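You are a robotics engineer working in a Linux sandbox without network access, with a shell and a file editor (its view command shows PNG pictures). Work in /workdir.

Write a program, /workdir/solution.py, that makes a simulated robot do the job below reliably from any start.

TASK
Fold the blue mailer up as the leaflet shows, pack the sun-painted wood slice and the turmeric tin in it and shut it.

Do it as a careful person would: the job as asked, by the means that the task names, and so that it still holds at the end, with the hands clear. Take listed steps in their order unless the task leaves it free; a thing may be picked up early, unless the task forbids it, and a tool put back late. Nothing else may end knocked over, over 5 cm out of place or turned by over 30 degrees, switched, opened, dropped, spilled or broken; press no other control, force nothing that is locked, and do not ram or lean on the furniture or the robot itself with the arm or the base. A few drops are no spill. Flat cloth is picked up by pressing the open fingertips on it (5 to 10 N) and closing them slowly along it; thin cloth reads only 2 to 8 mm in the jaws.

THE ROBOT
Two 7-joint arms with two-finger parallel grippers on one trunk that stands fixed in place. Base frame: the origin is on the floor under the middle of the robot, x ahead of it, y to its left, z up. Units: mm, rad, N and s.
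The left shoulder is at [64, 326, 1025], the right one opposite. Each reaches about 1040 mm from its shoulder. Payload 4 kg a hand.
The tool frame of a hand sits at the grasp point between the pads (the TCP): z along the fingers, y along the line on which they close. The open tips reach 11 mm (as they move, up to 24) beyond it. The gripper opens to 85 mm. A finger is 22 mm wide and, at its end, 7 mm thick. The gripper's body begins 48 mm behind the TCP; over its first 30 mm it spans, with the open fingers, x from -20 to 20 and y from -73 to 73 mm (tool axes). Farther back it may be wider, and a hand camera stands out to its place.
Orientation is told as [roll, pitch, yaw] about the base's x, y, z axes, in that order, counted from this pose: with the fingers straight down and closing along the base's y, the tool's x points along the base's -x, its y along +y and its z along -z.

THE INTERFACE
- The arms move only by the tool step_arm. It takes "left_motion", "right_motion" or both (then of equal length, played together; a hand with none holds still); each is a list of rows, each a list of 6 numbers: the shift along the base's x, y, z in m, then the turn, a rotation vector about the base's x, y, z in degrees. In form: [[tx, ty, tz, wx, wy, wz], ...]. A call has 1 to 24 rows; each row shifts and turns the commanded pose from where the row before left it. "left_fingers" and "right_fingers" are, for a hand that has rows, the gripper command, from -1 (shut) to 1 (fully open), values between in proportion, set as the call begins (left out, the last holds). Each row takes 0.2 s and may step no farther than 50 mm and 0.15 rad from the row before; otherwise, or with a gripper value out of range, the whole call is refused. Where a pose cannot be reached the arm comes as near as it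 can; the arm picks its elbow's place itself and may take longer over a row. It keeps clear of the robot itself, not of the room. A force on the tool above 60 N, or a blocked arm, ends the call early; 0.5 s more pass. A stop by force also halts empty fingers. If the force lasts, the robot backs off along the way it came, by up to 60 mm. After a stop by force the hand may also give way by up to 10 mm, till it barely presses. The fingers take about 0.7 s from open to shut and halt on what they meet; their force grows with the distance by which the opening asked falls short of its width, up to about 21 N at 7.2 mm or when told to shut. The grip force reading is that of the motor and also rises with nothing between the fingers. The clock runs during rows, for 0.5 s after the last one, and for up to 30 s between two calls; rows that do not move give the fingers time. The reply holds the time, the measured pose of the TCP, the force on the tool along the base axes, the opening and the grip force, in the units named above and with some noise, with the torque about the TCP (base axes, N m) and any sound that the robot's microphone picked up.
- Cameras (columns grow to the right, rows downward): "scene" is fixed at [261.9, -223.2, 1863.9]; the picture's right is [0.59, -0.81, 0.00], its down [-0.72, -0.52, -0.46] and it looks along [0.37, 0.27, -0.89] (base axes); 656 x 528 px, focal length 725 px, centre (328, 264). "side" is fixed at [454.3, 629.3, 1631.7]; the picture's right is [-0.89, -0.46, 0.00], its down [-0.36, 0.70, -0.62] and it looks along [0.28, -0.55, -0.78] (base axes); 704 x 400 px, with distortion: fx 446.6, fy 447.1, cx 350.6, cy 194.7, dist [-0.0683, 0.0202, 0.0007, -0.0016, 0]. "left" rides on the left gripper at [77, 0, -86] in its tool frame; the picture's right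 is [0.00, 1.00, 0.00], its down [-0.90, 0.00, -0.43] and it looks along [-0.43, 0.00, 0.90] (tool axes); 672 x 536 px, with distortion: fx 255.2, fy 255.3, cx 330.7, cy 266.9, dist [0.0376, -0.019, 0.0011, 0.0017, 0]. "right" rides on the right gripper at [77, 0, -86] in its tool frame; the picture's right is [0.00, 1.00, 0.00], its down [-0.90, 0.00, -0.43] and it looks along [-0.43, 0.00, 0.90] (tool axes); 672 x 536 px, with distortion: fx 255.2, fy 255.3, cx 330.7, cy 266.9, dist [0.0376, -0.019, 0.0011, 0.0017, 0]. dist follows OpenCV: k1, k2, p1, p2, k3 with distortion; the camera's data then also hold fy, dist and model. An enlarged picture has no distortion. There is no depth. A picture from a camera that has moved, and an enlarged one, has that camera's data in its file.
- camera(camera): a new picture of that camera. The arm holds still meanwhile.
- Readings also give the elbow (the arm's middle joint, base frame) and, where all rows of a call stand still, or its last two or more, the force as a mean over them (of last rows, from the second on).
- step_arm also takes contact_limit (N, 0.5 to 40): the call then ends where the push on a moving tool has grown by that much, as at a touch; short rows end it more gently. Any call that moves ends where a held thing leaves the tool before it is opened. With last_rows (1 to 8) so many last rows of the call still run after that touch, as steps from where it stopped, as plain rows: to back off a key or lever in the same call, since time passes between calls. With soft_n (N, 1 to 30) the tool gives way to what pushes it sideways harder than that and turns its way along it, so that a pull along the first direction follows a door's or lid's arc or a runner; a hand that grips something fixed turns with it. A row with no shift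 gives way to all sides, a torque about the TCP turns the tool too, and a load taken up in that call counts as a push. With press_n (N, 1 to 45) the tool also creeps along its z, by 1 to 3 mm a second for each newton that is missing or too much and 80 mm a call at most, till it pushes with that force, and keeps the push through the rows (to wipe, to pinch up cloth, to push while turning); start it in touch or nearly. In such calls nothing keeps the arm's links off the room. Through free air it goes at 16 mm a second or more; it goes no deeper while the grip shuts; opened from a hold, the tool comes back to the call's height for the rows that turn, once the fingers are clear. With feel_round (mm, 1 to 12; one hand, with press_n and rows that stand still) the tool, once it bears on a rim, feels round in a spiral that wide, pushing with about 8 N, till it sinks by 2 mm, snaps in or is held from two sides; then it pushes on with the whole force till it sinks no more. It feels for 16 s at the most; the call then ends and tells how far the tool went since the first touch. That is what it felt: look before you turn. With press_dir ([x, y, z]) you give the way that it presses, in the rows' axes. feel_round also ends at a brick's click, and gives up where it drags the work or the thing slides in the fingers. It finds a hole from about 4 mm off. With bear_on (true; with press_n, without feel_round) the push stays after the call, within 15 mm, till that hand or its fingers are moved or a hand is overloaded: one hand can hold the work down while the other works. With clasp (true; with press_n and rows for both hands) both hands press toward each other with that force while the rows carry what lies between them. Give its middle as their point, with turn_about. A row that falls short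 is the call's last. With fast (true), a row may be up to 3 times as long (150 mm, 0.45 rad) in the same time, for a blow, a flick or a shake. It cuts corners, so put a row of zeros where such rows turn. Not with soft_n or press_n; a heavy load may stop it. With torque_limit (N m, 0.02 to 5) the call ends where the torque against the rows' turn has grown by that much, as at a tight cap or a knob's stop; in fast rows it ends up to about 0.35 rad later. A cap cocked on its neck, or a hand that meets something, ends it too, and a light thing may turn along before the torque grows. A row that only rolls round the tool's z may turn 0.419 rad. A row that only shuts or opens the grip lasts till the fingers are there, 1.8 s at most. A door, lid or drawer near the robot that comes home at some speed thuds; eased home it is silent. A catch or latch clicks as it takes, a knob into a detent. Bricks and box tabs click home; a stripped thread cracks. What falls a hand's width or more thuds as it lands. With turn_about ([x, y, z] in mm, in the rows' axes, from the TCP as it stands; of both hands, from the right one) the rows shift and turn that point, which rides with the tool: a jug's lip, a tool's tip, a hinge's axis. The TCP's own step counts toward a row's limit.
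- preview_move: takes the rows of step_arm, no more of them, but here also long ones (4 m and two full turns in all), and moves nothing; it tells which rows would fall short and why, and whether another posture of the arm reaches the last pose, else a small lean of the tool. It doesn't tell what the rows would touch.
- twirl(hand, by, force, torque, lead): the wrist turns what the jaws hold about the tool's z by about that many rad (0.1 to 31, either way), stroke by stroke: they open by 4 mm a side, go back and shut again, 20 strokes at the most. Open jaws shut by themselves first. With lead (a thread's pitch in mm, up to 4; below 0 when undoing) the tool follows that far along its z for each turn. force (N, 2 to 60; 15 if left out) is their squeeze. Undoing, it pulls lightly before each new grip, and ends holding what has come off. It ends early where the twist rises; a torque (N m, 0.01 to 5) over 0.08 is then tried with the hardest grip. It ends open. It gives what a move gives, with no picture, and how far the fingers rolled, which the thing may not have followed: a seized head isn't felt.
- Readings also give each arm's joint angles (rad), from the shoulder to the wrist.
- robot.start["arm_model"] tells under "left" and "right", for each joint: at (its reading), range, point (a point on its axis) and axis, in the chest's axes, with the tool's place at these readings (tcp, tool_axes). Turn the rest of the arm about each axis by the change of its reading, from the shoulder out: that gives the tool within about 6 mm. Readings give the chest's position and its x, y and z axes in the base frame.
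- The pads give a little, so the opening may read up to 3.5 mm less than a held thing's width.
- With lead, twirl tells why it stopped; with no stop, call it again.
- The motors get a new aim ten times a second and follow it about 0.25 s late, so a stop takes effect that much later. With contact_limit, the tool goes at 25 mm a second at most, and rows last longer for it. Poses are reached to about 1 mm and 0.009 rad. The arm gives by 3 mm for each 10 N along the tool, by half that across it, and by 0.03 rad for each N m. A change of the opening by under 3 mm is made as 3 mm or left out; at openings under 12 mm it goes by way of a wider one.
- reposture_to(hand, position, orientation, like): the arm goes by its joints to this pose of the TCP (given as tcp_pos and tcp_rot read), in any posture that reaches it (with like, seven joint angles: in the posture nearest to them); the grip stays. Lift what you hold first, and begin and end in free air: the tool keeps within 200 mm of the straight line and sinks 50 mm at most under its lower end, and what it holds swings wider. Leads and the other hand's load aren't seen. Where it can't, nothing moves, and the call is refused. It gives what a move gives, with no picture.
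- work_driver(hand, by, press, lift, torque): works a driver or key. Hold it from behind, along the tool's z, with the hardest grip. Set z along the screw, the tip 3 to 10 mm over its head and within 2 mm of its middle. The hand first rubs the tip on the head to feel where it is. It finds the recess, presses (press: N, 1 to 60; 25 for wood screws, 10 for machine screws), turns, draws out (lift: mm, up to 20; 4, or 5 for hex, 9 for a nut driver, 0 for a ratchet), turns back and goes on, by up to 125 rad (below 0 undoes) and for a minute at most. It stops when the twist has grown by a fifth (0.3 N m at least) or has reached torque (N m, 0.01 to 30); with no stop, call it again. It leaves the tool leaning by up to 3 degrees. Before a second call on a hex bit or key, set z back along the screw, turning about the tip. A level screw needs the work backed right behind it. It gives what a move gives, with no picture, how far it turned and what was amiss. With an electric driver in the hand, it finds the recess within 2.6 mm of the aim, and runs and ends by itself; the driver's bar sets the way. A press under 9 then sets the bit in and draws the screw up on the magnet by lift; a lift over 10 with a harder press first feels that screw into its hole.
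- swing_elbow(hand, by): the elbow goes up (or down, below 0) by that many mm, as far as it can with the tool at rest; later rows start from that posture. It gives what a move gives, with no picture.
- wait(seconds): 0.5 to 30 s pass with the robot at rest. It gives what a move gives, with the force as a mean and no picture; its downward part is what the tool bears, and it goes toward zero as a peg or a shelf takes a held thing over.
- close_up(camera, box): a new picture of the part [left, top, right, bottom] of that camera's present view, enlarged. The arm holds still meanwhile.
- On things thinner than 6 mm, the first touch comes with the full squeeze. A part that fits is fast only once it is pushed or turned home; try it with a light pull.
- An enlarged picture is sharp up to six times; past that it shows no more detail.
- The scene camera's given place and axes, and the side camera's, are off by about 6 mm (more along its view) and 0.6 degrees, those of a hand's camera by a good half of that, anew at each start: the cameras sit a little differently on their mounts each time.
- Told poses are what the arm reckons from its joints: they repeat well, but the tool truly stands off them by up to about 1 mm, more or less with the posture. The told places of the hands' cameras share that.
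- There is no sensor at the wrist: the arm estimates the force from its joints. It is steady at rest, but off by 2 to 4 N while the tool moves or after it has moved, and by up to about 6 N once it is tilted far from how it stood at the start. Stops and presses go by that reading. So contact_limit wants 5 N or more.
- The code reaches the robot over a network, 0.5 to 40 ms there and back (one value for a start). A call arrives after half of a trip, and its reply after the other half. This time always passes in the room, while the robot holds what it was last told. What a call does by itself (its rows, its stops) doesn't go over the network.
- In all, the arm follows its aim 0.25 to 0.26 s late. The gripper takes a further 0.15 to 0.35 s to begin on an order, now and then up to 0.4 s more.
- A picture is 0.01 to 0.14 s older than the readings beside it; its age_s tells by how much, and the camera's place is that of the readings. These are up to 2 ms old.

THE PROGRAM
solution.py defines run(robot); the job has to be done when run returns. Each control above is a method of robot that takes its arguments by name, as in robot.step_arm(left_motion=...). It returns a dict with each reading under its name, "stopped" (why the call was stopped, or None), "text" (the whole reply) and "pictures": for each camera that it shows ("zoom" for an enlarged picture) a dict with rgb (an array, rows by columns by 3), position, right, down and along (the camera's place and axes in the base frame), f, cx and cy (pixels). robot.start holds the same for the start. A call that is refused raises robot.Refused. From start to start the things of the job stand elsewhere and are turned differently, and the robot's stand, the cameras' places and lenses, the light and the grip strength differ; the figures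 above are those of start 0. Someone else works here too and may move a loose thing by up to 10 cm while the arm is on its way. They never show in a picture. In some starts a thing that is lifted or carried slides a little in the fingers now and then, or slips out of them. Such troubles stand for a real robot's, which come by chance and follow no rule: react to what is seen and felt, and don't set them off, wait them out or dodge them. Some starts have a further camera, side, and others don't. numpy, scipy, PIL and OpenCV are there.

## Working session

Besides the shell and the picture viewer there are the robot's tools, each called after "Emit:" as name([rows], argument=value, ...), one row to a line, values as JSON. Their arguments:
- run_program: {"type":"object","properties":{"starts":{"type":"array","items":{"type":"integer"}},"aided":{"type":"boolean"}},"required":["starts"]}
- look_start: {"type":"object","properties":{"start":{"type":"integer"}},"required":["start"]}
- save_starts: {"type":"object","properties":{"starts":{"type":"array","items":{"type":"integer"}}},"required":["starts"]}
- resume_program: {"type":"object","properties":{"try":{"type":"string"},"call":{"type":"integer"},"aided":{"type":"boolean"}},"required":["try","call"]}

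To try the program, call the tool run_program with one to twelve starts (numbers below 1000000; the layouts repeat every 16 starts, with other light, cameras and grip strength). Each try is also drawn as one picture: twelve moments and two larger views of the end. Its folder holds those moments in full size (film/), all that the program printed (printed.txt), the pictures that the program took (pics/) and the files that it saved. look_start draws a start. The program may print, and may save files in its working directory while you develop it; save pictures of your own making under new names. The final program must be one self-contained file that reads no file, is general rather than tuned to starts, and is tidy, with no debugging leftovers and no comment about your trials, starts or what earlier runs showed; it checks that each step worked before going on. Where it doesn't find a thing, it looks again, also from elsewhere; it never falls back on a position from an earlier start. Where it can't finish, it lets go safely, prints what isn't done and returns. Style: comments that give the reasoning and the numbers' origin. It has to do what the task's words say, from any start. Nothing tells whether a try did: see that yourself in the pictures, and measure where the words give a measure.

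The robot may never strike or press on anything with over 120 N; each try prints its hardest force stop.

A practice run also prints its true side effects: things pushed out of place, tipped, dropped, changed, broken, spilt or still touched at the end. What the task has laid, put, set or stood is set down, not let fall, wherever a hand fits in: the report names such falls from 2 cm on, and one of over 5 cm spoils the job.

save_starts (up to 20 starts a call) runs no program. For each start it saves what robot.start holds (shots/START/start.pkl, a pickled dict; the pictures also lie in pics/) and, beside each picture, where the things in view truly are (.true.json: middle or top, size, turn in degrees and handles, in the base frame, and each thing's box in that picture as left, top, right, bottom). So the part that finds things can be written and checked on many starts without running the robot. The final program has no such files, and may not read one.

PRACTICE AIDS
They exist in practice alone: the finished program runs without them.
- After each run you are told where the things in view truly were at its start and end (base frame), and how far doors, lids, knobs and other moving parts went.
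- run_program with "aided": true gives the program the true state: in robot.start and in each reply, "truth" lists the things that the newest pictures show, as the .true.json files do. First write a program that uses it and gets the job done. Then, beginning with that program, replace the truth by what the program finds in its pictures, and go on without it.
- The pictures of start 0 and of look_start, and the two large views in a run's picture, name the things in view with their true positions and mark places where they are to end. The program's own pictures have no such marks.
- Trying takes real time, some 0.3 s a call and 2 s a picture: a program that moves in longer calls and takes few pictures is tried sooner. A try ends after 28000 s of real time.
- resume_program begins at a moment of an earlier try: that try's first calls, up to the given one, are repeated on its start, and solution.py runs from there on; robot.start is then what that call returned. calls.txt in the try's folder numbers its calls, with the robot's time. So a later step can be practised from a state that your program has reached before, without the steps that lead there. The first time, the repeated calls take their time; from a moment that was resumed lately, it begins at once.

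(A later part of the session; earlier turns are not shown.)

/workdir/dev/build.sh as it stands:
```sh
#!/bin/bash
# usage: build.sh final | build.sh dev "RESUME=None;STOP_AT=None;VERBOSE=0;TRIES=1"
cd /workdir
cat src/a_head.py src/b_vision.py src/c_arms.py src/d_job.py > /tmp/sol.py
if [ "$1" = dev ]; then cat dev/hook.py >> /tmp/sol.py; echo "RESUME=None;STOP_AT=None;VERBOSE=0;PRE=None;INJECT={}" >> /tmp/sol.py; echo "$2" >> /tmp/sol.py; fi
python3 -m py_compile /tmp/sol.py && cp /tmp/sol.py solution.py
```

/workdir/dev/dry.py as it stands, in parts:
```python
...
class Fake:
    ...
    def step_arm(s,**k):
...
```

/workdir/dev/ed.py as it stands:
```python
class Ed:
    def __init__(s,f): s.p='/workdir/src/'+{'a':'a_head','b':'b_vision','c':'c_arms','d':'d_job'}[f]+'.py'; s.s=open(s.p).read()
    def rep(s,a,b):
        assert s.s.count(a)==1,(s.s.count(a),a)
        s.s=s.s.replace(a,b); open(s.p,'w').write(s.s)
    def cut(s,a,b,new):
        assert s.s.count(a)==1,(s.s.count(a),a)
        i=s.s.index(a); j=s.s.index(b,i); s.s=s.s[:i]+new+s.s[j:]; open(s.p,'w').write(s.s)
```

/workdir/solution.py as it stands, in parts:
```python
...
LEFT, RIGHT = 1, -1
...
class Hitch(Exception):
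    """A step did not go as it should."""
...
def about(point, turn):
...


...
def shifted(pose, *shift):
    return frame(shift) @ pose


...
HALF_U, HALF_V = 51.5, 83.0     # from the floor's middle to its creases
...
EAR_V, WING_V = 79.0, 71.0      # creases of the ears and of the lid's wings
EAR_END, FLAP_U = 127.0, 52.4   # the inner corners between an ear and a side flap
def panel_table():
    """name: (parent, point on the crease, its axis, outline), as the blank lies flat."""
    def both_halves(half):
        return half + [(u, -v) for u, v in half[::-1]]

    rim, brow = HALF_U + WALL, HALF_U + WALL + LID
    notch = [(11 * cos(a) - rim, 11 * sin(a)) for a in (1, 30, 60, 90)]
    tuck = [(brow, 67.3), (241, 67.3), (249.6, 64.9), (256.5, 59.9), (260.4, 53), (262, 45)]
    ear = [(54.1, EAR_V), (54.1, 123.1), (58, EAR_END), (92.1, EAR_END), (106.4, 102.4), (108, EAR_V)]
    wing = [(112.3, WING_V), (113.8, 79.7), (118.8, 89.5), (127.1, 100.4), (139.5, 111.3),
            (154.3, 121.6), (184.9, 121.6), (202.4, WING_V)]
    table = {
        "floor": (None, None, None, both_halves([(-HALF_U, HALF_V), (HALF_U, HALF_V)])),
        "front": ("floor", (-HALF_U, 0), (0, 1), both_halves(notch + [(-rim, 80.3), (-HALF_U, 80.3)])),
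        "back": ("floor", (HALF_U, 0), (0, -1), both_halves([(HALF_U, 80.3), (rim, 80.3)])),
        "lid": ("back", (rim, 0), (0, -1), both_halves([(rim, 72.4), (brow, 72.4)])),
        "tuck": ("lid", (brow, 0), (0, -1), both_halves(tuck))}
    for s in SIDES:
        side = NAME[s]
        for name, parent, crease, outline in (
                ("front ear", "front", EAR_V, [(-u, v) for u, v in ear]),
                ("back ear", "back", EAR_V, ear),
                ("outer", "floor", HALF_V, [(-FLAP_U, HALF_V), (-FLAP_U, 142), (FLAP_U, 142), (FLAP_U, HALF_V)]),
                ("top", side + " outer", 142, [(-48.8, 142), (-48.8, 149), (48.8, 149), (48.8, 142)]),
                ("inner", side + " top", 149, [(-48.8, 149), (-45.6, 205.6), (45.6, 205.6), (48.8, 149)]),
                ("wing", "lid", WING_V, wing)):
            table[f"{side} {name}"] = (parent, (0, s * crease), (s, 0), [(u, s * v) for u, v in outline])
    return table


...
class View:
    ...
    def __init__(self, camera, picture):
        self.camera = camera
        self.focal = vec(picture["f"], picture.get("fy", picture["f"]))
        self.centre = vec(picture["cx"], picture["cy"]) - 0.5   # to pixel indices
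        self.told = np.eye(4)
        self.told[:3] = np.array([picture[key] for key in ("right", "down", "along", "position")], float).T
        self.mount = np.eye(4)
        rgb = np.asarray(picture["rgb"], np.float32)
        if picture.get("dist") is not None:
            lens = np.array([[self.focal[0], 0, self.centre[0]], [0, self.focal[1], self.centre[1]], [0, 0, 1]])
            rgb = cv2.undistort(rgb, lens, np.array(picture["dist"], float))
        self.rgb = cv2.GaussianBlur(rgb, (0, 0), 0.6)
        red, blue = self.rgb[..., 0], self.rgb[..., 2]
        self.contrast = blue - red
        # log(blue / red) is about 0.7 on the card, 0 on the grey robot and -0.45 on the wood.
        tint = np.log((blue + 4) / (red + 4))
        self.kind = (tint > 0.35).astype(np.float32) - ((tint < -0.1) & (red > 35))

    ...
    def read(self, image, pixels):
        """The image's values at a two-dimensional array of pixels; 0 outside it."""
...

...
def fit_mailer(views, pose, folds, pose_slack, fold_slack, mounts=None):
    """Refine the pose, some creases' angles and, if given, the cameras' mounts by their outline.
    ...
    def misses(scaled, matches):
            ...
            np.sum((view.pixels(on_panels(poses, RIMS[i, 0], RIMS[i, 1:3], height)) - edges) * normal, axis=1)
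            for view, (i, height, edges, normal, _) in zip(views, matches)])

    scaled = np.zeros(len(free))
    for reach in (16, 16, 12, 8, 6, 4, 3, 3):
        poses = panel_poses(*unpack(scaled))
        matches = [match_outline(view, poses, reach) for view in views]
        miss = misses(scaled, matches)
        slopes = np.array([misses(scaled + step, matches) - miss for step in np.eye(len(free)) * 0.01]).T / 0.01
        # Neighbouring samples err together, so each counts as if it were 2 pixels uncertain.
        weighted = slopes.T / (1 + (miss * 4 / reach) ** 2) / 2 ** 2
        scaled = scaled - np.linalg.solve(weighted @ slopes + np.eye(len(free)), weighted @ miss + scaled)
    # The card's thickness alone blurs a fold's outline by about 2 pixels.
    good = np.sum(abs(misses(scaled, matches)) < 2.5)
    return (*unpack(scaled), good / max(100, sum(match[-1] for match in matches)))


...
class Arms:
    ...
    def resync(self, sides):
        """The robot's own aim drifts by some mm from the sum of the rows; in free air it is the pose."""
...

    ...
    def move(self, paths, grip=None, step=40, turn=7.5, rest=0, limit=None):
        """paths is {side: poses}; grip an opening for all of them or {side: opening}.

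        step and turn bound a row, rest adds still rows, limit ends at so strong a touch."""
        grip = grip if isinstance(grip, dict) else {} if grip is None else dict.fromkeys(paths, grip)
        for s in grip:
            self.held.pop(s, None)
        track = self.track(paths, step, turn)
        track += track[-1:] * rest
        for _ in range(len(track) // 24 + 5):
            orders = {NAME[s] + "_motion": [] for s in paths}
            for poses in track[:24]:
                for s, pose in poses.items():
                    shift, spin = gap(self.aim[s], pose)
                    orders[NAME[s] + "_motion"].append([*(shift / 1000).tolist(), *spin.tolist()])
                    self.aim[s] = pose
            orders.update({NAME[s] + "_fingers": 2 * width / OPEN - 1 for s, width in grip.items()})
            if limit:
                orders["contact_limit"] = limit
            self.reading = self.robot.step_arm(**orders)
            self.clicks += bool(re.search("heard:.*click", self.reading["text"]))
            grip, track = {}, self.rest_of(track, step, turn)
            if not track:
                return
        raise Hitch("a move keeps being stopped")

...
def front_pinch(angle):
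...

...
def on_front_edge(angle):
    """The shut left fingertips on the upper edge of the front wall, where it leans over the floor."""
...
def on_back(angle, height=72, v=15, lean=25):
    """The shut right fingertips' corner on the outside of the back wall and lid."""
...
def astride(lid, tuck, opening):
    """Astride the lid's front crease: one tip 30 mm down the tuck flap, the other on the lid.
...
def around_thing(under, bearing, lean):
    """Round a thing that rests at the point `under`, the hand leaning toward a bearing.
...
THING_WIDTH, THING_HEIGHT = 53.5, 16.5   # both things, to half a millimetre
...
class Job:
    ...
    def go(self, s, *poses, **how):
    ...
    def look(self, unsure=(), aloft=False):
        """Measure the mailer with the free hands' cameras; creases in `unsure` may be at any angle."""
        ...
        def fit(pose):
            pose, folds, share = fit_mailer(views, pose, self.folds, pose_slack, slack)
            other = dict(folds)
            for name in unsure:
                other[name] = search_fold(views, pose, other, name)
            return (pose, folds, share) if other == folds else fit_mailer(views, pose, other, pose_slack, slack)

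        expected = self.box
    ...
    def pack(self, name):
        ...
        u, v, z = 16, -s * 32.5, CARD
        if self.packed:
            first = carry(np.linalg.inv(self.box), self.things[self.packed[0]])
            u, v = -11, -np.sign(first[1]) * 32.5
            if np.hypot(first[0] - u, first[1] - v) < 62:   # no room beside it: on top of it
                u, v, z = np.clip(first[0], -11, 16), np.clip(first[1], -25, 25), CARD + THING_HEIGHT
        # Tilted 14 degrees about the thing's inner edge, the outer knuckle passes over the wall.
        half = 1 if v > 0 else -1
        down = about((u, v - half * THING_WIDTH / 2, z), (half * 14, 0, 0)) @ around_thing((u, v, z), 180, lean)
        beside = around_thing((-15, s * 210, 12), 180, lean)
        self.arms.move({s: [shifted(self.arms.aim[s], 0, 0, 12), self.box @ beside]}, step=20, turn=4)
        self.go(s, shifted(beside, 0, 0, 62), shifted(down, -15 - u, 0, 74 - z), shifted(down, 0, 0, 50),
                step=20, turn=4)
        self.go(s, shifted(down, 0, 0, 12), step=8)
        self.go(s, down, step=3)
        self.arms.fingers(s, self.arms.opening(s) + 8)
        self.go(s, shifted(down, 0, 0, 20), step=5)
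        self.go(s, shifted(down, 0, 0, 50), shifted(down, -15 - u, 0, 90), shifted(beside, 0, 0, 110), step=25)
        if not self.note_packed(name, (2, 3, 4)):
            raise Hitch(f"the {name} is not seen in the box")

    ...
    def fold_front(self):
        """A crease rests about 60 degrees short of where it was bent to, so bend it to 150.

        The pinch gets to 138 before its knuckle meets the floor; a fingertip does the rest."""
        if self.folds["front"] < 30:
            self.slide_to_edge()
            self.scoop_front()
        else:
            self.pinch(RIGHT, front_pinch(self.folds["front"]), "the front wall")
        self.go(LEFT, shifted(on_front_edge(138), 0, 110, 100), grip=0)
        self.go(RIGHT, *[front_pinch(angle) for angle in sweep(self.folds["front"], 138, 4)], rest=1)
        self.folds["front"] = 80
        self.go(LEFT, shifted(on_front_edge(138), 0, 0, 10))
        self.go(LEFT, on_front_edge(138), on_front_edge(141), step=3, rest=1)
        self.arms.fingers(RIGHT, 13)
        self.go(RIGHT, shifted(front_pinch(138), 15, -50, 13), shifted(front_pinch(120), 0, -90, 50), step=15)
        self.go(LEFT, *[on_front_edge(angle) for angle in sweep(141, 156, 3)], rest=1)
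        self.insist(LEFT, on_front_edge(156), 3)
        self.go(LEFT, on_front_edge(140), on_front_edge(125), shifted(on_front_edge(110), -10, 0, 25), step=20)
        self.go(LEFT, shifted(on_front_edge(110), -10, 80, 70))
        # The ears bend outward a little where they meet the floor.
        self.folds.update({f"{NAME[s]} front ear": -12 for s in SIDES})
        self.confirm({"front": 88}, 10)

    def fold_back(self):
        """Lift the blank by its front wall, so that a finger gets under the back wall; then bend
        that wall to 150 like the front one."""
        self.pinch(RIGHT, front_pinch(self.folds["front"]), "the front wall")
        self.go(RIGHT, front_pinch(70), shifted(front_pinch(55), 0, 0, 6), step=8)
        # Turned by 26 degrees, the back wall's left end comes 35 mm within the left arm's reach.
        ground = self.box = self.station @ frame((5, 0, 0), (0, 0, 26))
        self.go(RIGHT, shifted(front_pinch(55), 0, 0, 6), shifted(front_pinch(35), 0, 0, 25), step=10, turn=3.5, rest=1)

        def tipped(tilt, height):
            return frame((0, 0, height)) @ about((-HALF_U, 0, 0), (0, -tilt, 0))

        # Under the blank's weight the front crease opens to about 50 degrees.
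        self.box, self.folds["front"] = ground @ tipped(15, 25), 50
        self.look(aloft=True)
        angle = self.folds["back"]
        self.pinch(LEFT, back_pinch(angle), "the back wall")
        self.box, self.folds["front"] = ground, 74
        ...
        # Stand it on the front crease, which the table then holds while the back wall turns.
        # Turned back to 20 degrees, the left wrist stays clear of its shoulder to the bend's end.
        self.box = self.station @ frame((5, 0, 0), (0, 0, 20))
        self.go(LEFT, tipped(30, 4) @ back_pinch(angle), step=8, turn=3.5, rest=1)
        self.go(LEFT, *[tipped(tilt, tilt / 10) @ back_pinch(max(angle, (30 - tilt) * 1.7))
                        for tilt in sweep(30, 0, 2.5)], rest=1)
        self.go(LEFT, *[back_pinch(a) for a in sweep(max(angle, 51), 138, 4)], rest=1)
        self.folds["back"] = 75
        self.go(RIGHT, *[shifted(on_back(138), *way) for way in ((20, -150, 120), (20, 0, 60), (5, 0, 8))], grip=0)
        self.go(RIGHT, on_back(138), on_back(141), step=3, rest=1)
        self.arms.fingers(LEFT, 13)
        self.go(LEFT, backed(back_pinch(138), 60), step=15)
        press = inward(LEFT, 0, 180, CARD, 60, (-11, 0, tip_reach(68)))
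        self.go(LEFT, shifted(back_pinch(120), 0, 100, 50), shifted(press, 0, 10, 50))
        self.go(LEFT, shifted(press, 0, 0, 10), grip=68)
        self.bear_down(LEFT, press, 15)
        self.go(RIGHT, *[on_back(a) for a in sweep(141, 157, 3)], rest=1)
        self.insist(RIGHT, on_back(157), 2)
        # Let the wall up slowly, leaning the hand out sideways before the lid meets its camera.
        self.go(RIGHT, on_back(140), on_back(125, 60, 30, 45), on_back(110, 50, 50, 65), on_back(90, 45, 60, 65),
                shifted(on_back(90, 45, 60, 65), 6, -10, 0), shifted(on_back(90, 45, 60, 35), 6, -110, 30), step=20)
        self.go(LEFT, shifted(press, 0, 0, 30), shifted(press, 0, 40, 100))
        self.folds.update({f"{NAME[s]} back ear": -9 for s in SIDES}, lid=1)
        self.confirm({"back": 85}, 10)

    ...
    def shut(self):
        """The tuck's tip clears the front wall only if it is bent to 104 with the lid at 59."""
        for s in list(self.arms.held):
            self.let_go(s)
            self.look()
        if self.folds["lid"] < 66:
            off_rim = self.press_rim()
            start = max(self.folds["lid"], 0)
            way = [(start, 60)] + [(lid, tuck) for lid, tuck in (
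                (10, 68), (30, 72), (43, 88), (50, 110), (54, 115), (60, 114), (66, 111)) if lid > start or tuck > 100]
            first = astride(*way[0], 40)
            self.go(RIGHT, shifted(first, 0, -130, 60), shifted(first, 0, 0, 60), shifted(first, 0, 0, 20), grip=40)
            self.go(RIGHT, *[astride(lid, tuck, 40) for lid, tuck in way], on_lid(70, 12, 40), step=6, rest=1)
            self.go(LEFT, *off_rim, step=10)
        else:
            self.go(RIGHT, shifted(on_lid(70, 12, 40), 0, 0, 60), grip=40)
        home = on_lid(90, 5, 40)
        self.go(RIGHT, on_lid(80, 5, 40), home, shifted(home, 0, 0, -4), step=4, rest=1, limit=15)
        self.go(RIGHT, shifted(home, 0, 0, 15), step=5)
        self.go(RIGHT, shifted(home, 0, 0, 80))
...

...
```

```bash
cd /workdir && cat > /tmp/e2.py <<'EOF'
exec(open('dev/ed.py').read())
a=Ed('a')
a.rep('''                ("outer", "floor", HALF_V, [(-FLAP_U, HALF_V), (-FLAP_U, 142), (FLAP_U, 142), (FLAP_U, HALF_V)]),
''','''                ("outer", "floor", HALF_V, outer),
''')
a.rep('''    wing = [(112.3, WING_V)''','''    outer = [(-FLAP_U, HALF_V), (-FLAP_U, 142), (FLAP_U, 142), (FLAP_U, HALF_V)]
    wing = [(112.3, WING_V)''')
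b=Ed('b')
b.rep('''            lens = np.array([[self.focal[0], 0, self.centre[0]], [0, self.focal[1], self.centre[1]], [0, 0, 1]])
''','''            lens = np.diag([*self.focal, 1.0])
            lens[:2, 2] = self.centre
''')
b.rep('''        slopes = np.array([misses(scaled + step, matches) - miss for step in np.eye(len(free)) * 0.01]).T / 0.01
''','''        nudges = np.eye(len(free)) * 0.01
        slopes = np.array([misses(scaled + nudge, matches) - miss for nudge in nudges]).T / 0.01
''')
d=Ed('d')
d.rep('''            return (pose, folds, share) if other == folds else fit_mailer(views, pose, other, pose_slack, slack)
''','''            if other == folds:
                return pose, folds, share
            return fit_mailer(views, pose, other, pose_slack, slack)
''')
d.rep('''        down = about((u, v - half * THING_WIDTH / 2, z), (half * 14, 0, 0)) @ around_thing((u, v, z), 180, lean)
''','''        tilt = about((u, v - half * THING_WIDTH / 2, z), (half * 14, 0, 0))
        down = tilt @ around_thing((u, v, z), 180, lean)
''')
d.rep('''        self.go(s, shifted(down, 0, 0, 50), shifted(down, -15 - u, 0, 90), shifted(beside, 0, 0, 110), step=25)
''','''        self.go(s, shifted(down, 0, 0, 50), shifted(down, -15 - u, 0, 90), shifted(beside, 0, 0, 110),
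                step=25)
''')
d.rep('''        self.go(LEFT, on_front_edge(140), on_front_edge(125), shifted(on_front_edge(110), -10, 0, 25), step=20)
        self.go(LEFT, shifted(on_front_edge(110), -10, 80, 70))
''','''        off = shifted(on_front_edge(110), -10, 0, 25)
        self.go(LEFT, on_front_edge(140), on_front_edge(125), off, step=20)
        self.go(LEFT, shifted(off, 0, 80, 45))
''')
d.rep('''        self.go(RIGHT, shifted(front_pinch(55), 0, 0, 6), shifted(front_pinch(35), 0, 0, 25), step=10, turn=3.5, rest=1)
''','''        self.go(RIGHT, shifted(front_pinch(55), 0, 0, 6), shifted(front_pinch(35), 0, 0, 25),
                step=10, turn=3.5, rest=1)
''')
d.rep('''        self.go(RIGHT, *[shifted(on_back(138), *way) for way in ((20, -150, 120), (20, 0, 60), (5, 0, 8))], grip=0)
''','''        self.go(RIGHT, *[shifted(on_back(138), *way) for way in ((20, -150, 120), (20, 0, 60), (5, 0, 8))],
                grip=0)
''')
d.rep('''        self.go(RIGHT, on_back(140), on_back(125, 60, 30, 45), on_back(110, 50, 50, 65), on_back(90, 45, 60, 65),
                shifted(on_back(90, 45, 60, 65), 6, -10, 0), shifted(on_back(90, 45, 60, 35), 6, -110, 30), step=20)
''','''        upright = on_back(90, 45, 60, 65)
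        self.go(RIGHT, on_back(140), on_back(125, 60, 30, 45), on_back(110, 50, 50, 65), upright,
                shifted(upright, 6, -10, 0), shifted(on_back(90, 45, 60, 35), 6, -110, 30), step=20)
''')
d.rep('''            way = [(start, 60)] + [(lid, tuck) for lid, tuck in (
                (10, 68), (30, 72), (43, 88), (50, 110), (54, 115), (60, 114), (66, 111)) if lid > start or tuck > 100]
            first = astride(*way[0], 40)
            self.go(RIGHT, shifted(first, 0, -130, 60), shifted(first, 0, 0, 60), shifted(first, 0, 0, 20), grip=40)
''','''            way = [(lid, tuck) for lid, tuck in ((10, 68), (30, 72), (43, 88)) if lid > start]
            way = [(start, 60), *way, (50, 110), (54, 115), (60, 114), (66, 111)]
            above = shifted(astride(*way[0], 40), 0, 0, 60)
            self.go(RIGHT, shifted(above, 0, -130, 0), above, shifted(above, 0, 0, -40), grip=40)
''')
EOF
python3 /tmp/e2.py; dev/build.sh final; awk 'length>110{print FILENAME":"FNR": "length}' src/*.py
python3 - <<'EOF'
import ast,re
src=open('/workdir/solution.py').read(); t=ast.parse(src)
names=set()
for n in ast.walk(t):
    if isinstance(n,(ast.FunctionDef,ast.ClassDef)): names.add(n.name)
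    elif isinstance(n,ast.Name) and isinstance(n.ctx,ast.Store): names.add(n.id)
    elif isinstance(n,ast.Attribute) and isinstance(n.ctx,ast.Store): names.add(n.attr)
    elif isinstance(n,ast.arg): names.add(n.arg)
for n in sorted(names):
    if len(re.findall(r'\b'+n+r'\b',src))<2: print('unused',n)
print(len(src.splitlines()))
print([l for l in src.splitlines() if re.search(r'truth|trial|\bstarts?\b.*#|#.*\b(run|runs|start|starts|tried|earlier)\b|open\(|pickle',l)])
EOF
grep -n "^# ----" -B3 solution.py | head -60
```

```text
unused run
1252
['        self.aim = {s: self.pose(s) for s in SIDES}   # the poses that the next rows start from']
24-    """A step did not go as it should."""
25-
26-
27:# ---------------------------------------------------------------- geometry
--
74-    return np.linspace(start, end, max(1, int(np.ceil(abs(end - start) / step))) + 1)[1:]
75-
76-
77:# ---------------------------------------------------------------- the mailer
--
157-    return np.einsum("nij,nj->ni", poses[np.asarray(index, int), :3], local)
158-
159-
160:# ---------------------------------------------------------------- seeing
--
365-    return xs[15 + rise.argmax()] if rise.max() > 0.1 else None
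366-
367-
368:# ---------------------------------------------------------------- moving
--
486-        self.held[s] = width
487-
488-
489:# ---------------------------------------------------------------- poses of the hands
--
610-    return tool(vec(*under) + (0, 0, 10.5), -toward * sin(lean) - (0, 0, cos(lean)), toward, (0, 0, 15))
611-
612-
613:# ---------------------------------------------------------------- the job
```

```bash
cd /workdir && python3 - <<'EOF'
import re,glob,numpy as np
for f in sorted(glob.glob('runs/0[34][0-9]_start*/log.txt')):
    if int(f[5:8])<37: continue
    last=None; out=[]; lt={}
    for l in open(f):
        m=re.search(r'^\[(\d+)\] \d+s (\w+):(\d+).*box=(-?\d+),(-?\d+),(-?\d+)',l)
        if not m: continue
        p=np.array([int(m[4]),int(m[5])])
        if last is not None and np.linalg.norm(p-last)>15 and m[2] not in('slide_to_edge','fold_back','withdraw'): out.append(f'{m[1]}:{m[2]} box{p-last}')
        last=p
        for n,v in re.findall(r'(slice|c tin)=\[([^\]]*)\]',l):
            v=np.array(v.split(),int)
            if n in lt and np.linalg.norm(v-lt[n])>15 and m[2] not in('pack','park'): out.append(f'{m[1]}:{m[2]} {n}{v-lt[n]}')
            lt[n]=v
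    print(f[5:-8],'; '.join(out)[:260])
EOF
```

```text
037_start1 17:pick_up slice[-20  60   0]
037_start2 184:fold_flap box[ 3 15]; 208:hold box[  0 -16]
037_start3 215:pick_up slice[-62 -16   0]; 217:pick_up slice[-21  -5   0]
037_start4 194:fold_flap box[ 4 15]; 197:fold_flap box[ -3 -15]
037_start5 
037_start6 
038_start10 
038_start11 
038_start6 
038_start7 
038_start8 
038_start9 
039_start12 
039_start13 
039_start14 274:pick_up slice[ -6 -60   0]
039_start15 
039_start16 
039_start17 
039_start18 
039_start19 274:pick_up slice[47 25  0]; 276:pick_up slice[26 13  0]
040_start15 
041_start15 
042_start15 
043_start20 484:withdraw slice[-2 16  0]
043_start21 440:withdraw c tin[-10 -13  -2]; 458:hold box[ 6 15]; 458:hold c tin[ 8 15  1]; 524:withdraw slice[-15  12   0]; 524:withdraw c tin[-8 15 -1]
043_start22 
043_start23 17:pick_up slice[35 41  0]; 493:withdraw slice[-1 19  0]
043_start24 
043_start25 95:straighten box[57 78]
043_start26 183:hold box[ -2 -23]
```

```bash
cd /workdir && cat > /tmp/e3.py <<'EOF'
exec(open('dev/ed.py').read())
c=Ed('c')
c.rep('''            self.reading = self.robot.step_arm(**orders)
''','''            try:
                self.reading = self.robot.step_arm(**orders)
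            except self.robot.Refused as refusal:
                self.resync(paths)
                raise Hitch(f"a move is refused ({refusal})") from refusal
''')
d=Ed('d')
d.rep('''self.box @ beside]}, step=20, turn=4)
''','''self.box @ beside]}, step=20, turn=4)
        self.look()   # the box may have been moved while the thing was fetched
''')
EOF
python3 /tmp/e3.py; dev/build.sh final; grep -n "def pack" -A42 solution.py; cp solution.py dev/final_v1.py
```

```text
893:    def pack(self, name):
894-        for s in list(self.arms.held):
895-            self.let_go(s)
896-        if self.note_packed(name, ()):
897-            return
898-        s, lean = self.pick_up(name)
899-        if lean > 15:   # leaning further, the hand would not fit into the box
900-            self.park(name, s, lean)
901-            s, lean = self.pick_up(name)
902-        # The things lie staggered, which leaves room for a finger between them.
903-        u, v, z = 16, -s * 32.5, CARD
904-        if self.packed:
905-            first = carry(np.linalg.inv(self.box), self.things[self.packed[0]])
906-            u, v = -11, -np.sign(first[1]) * 32.5
907-            if np.hypot(first[0] - u, first[1] - v) < 62:   # no room beside it: on top of it
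908-                u, v, z = np.clip(first[0], -11, 16), np.clip(first[1], -25, 25), CARD + THING_HEIGHT
909-        # Tilted 14 degrees about the thing's inner edge, the outer knuckle passes over the wall.
910-        half = 1 if v > 0 else -1
911-        tilt = about((u, v - half * THING_WIDTH / 2, z), (half * 14, 0, 0))
912-        down = tilt @ around_thing((u, v, z), 180, lean)
913-        beside = around_thing((-15, s * 210, 12), 180, lean)
914-        self.arms.move({s: [shifted(self.arms.aim[s], 0, 0, 12), self.box @ beside]}, step=20, turn=4)
915-        self.look()   # the box may have been moved while the thing was fetched
916-        self.go(s, shifted(beside, 0, 0, 62), shifted(down, -15 - u, 0, 74 - z), shifted(down, 0, 0, 50),
917-                step=20, turn=4)
918-        self.go(s, shifted(down, 0, 0, 12), step=8)
919-        self.go(s, down, step=3)
920-        self.arms.fingers(s, self.arms.opening(s) + 8)
921-        self.go(s, shifted(down, 0, 0, 20), step=5)
922-        self.go(s, shifted(down, 0, 0, 50), shifted(down, -15 - u, 0, 90), shifted(beside, 0, 0, 110),
923-                step=25)
924-        if not self.note_packed(name, (2, 3, 4)):
925-            raise Hitch(f"the {name} is not seen in the box")
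926-
927-    # ------------------------------------------------------------ front and back wall
928-
929-    def slide_to_edge(self):
930-        """Slide the flat blank till its front wall stands 26 mm over the table's edge.
931-
932-        Two fingertips in diagonally opposite inner corners of the outline cage it."""
933-        goal = self.station @ frame((-16, 0, 0))
934-        for _ in range(TRIES):
935-            self.look()
```

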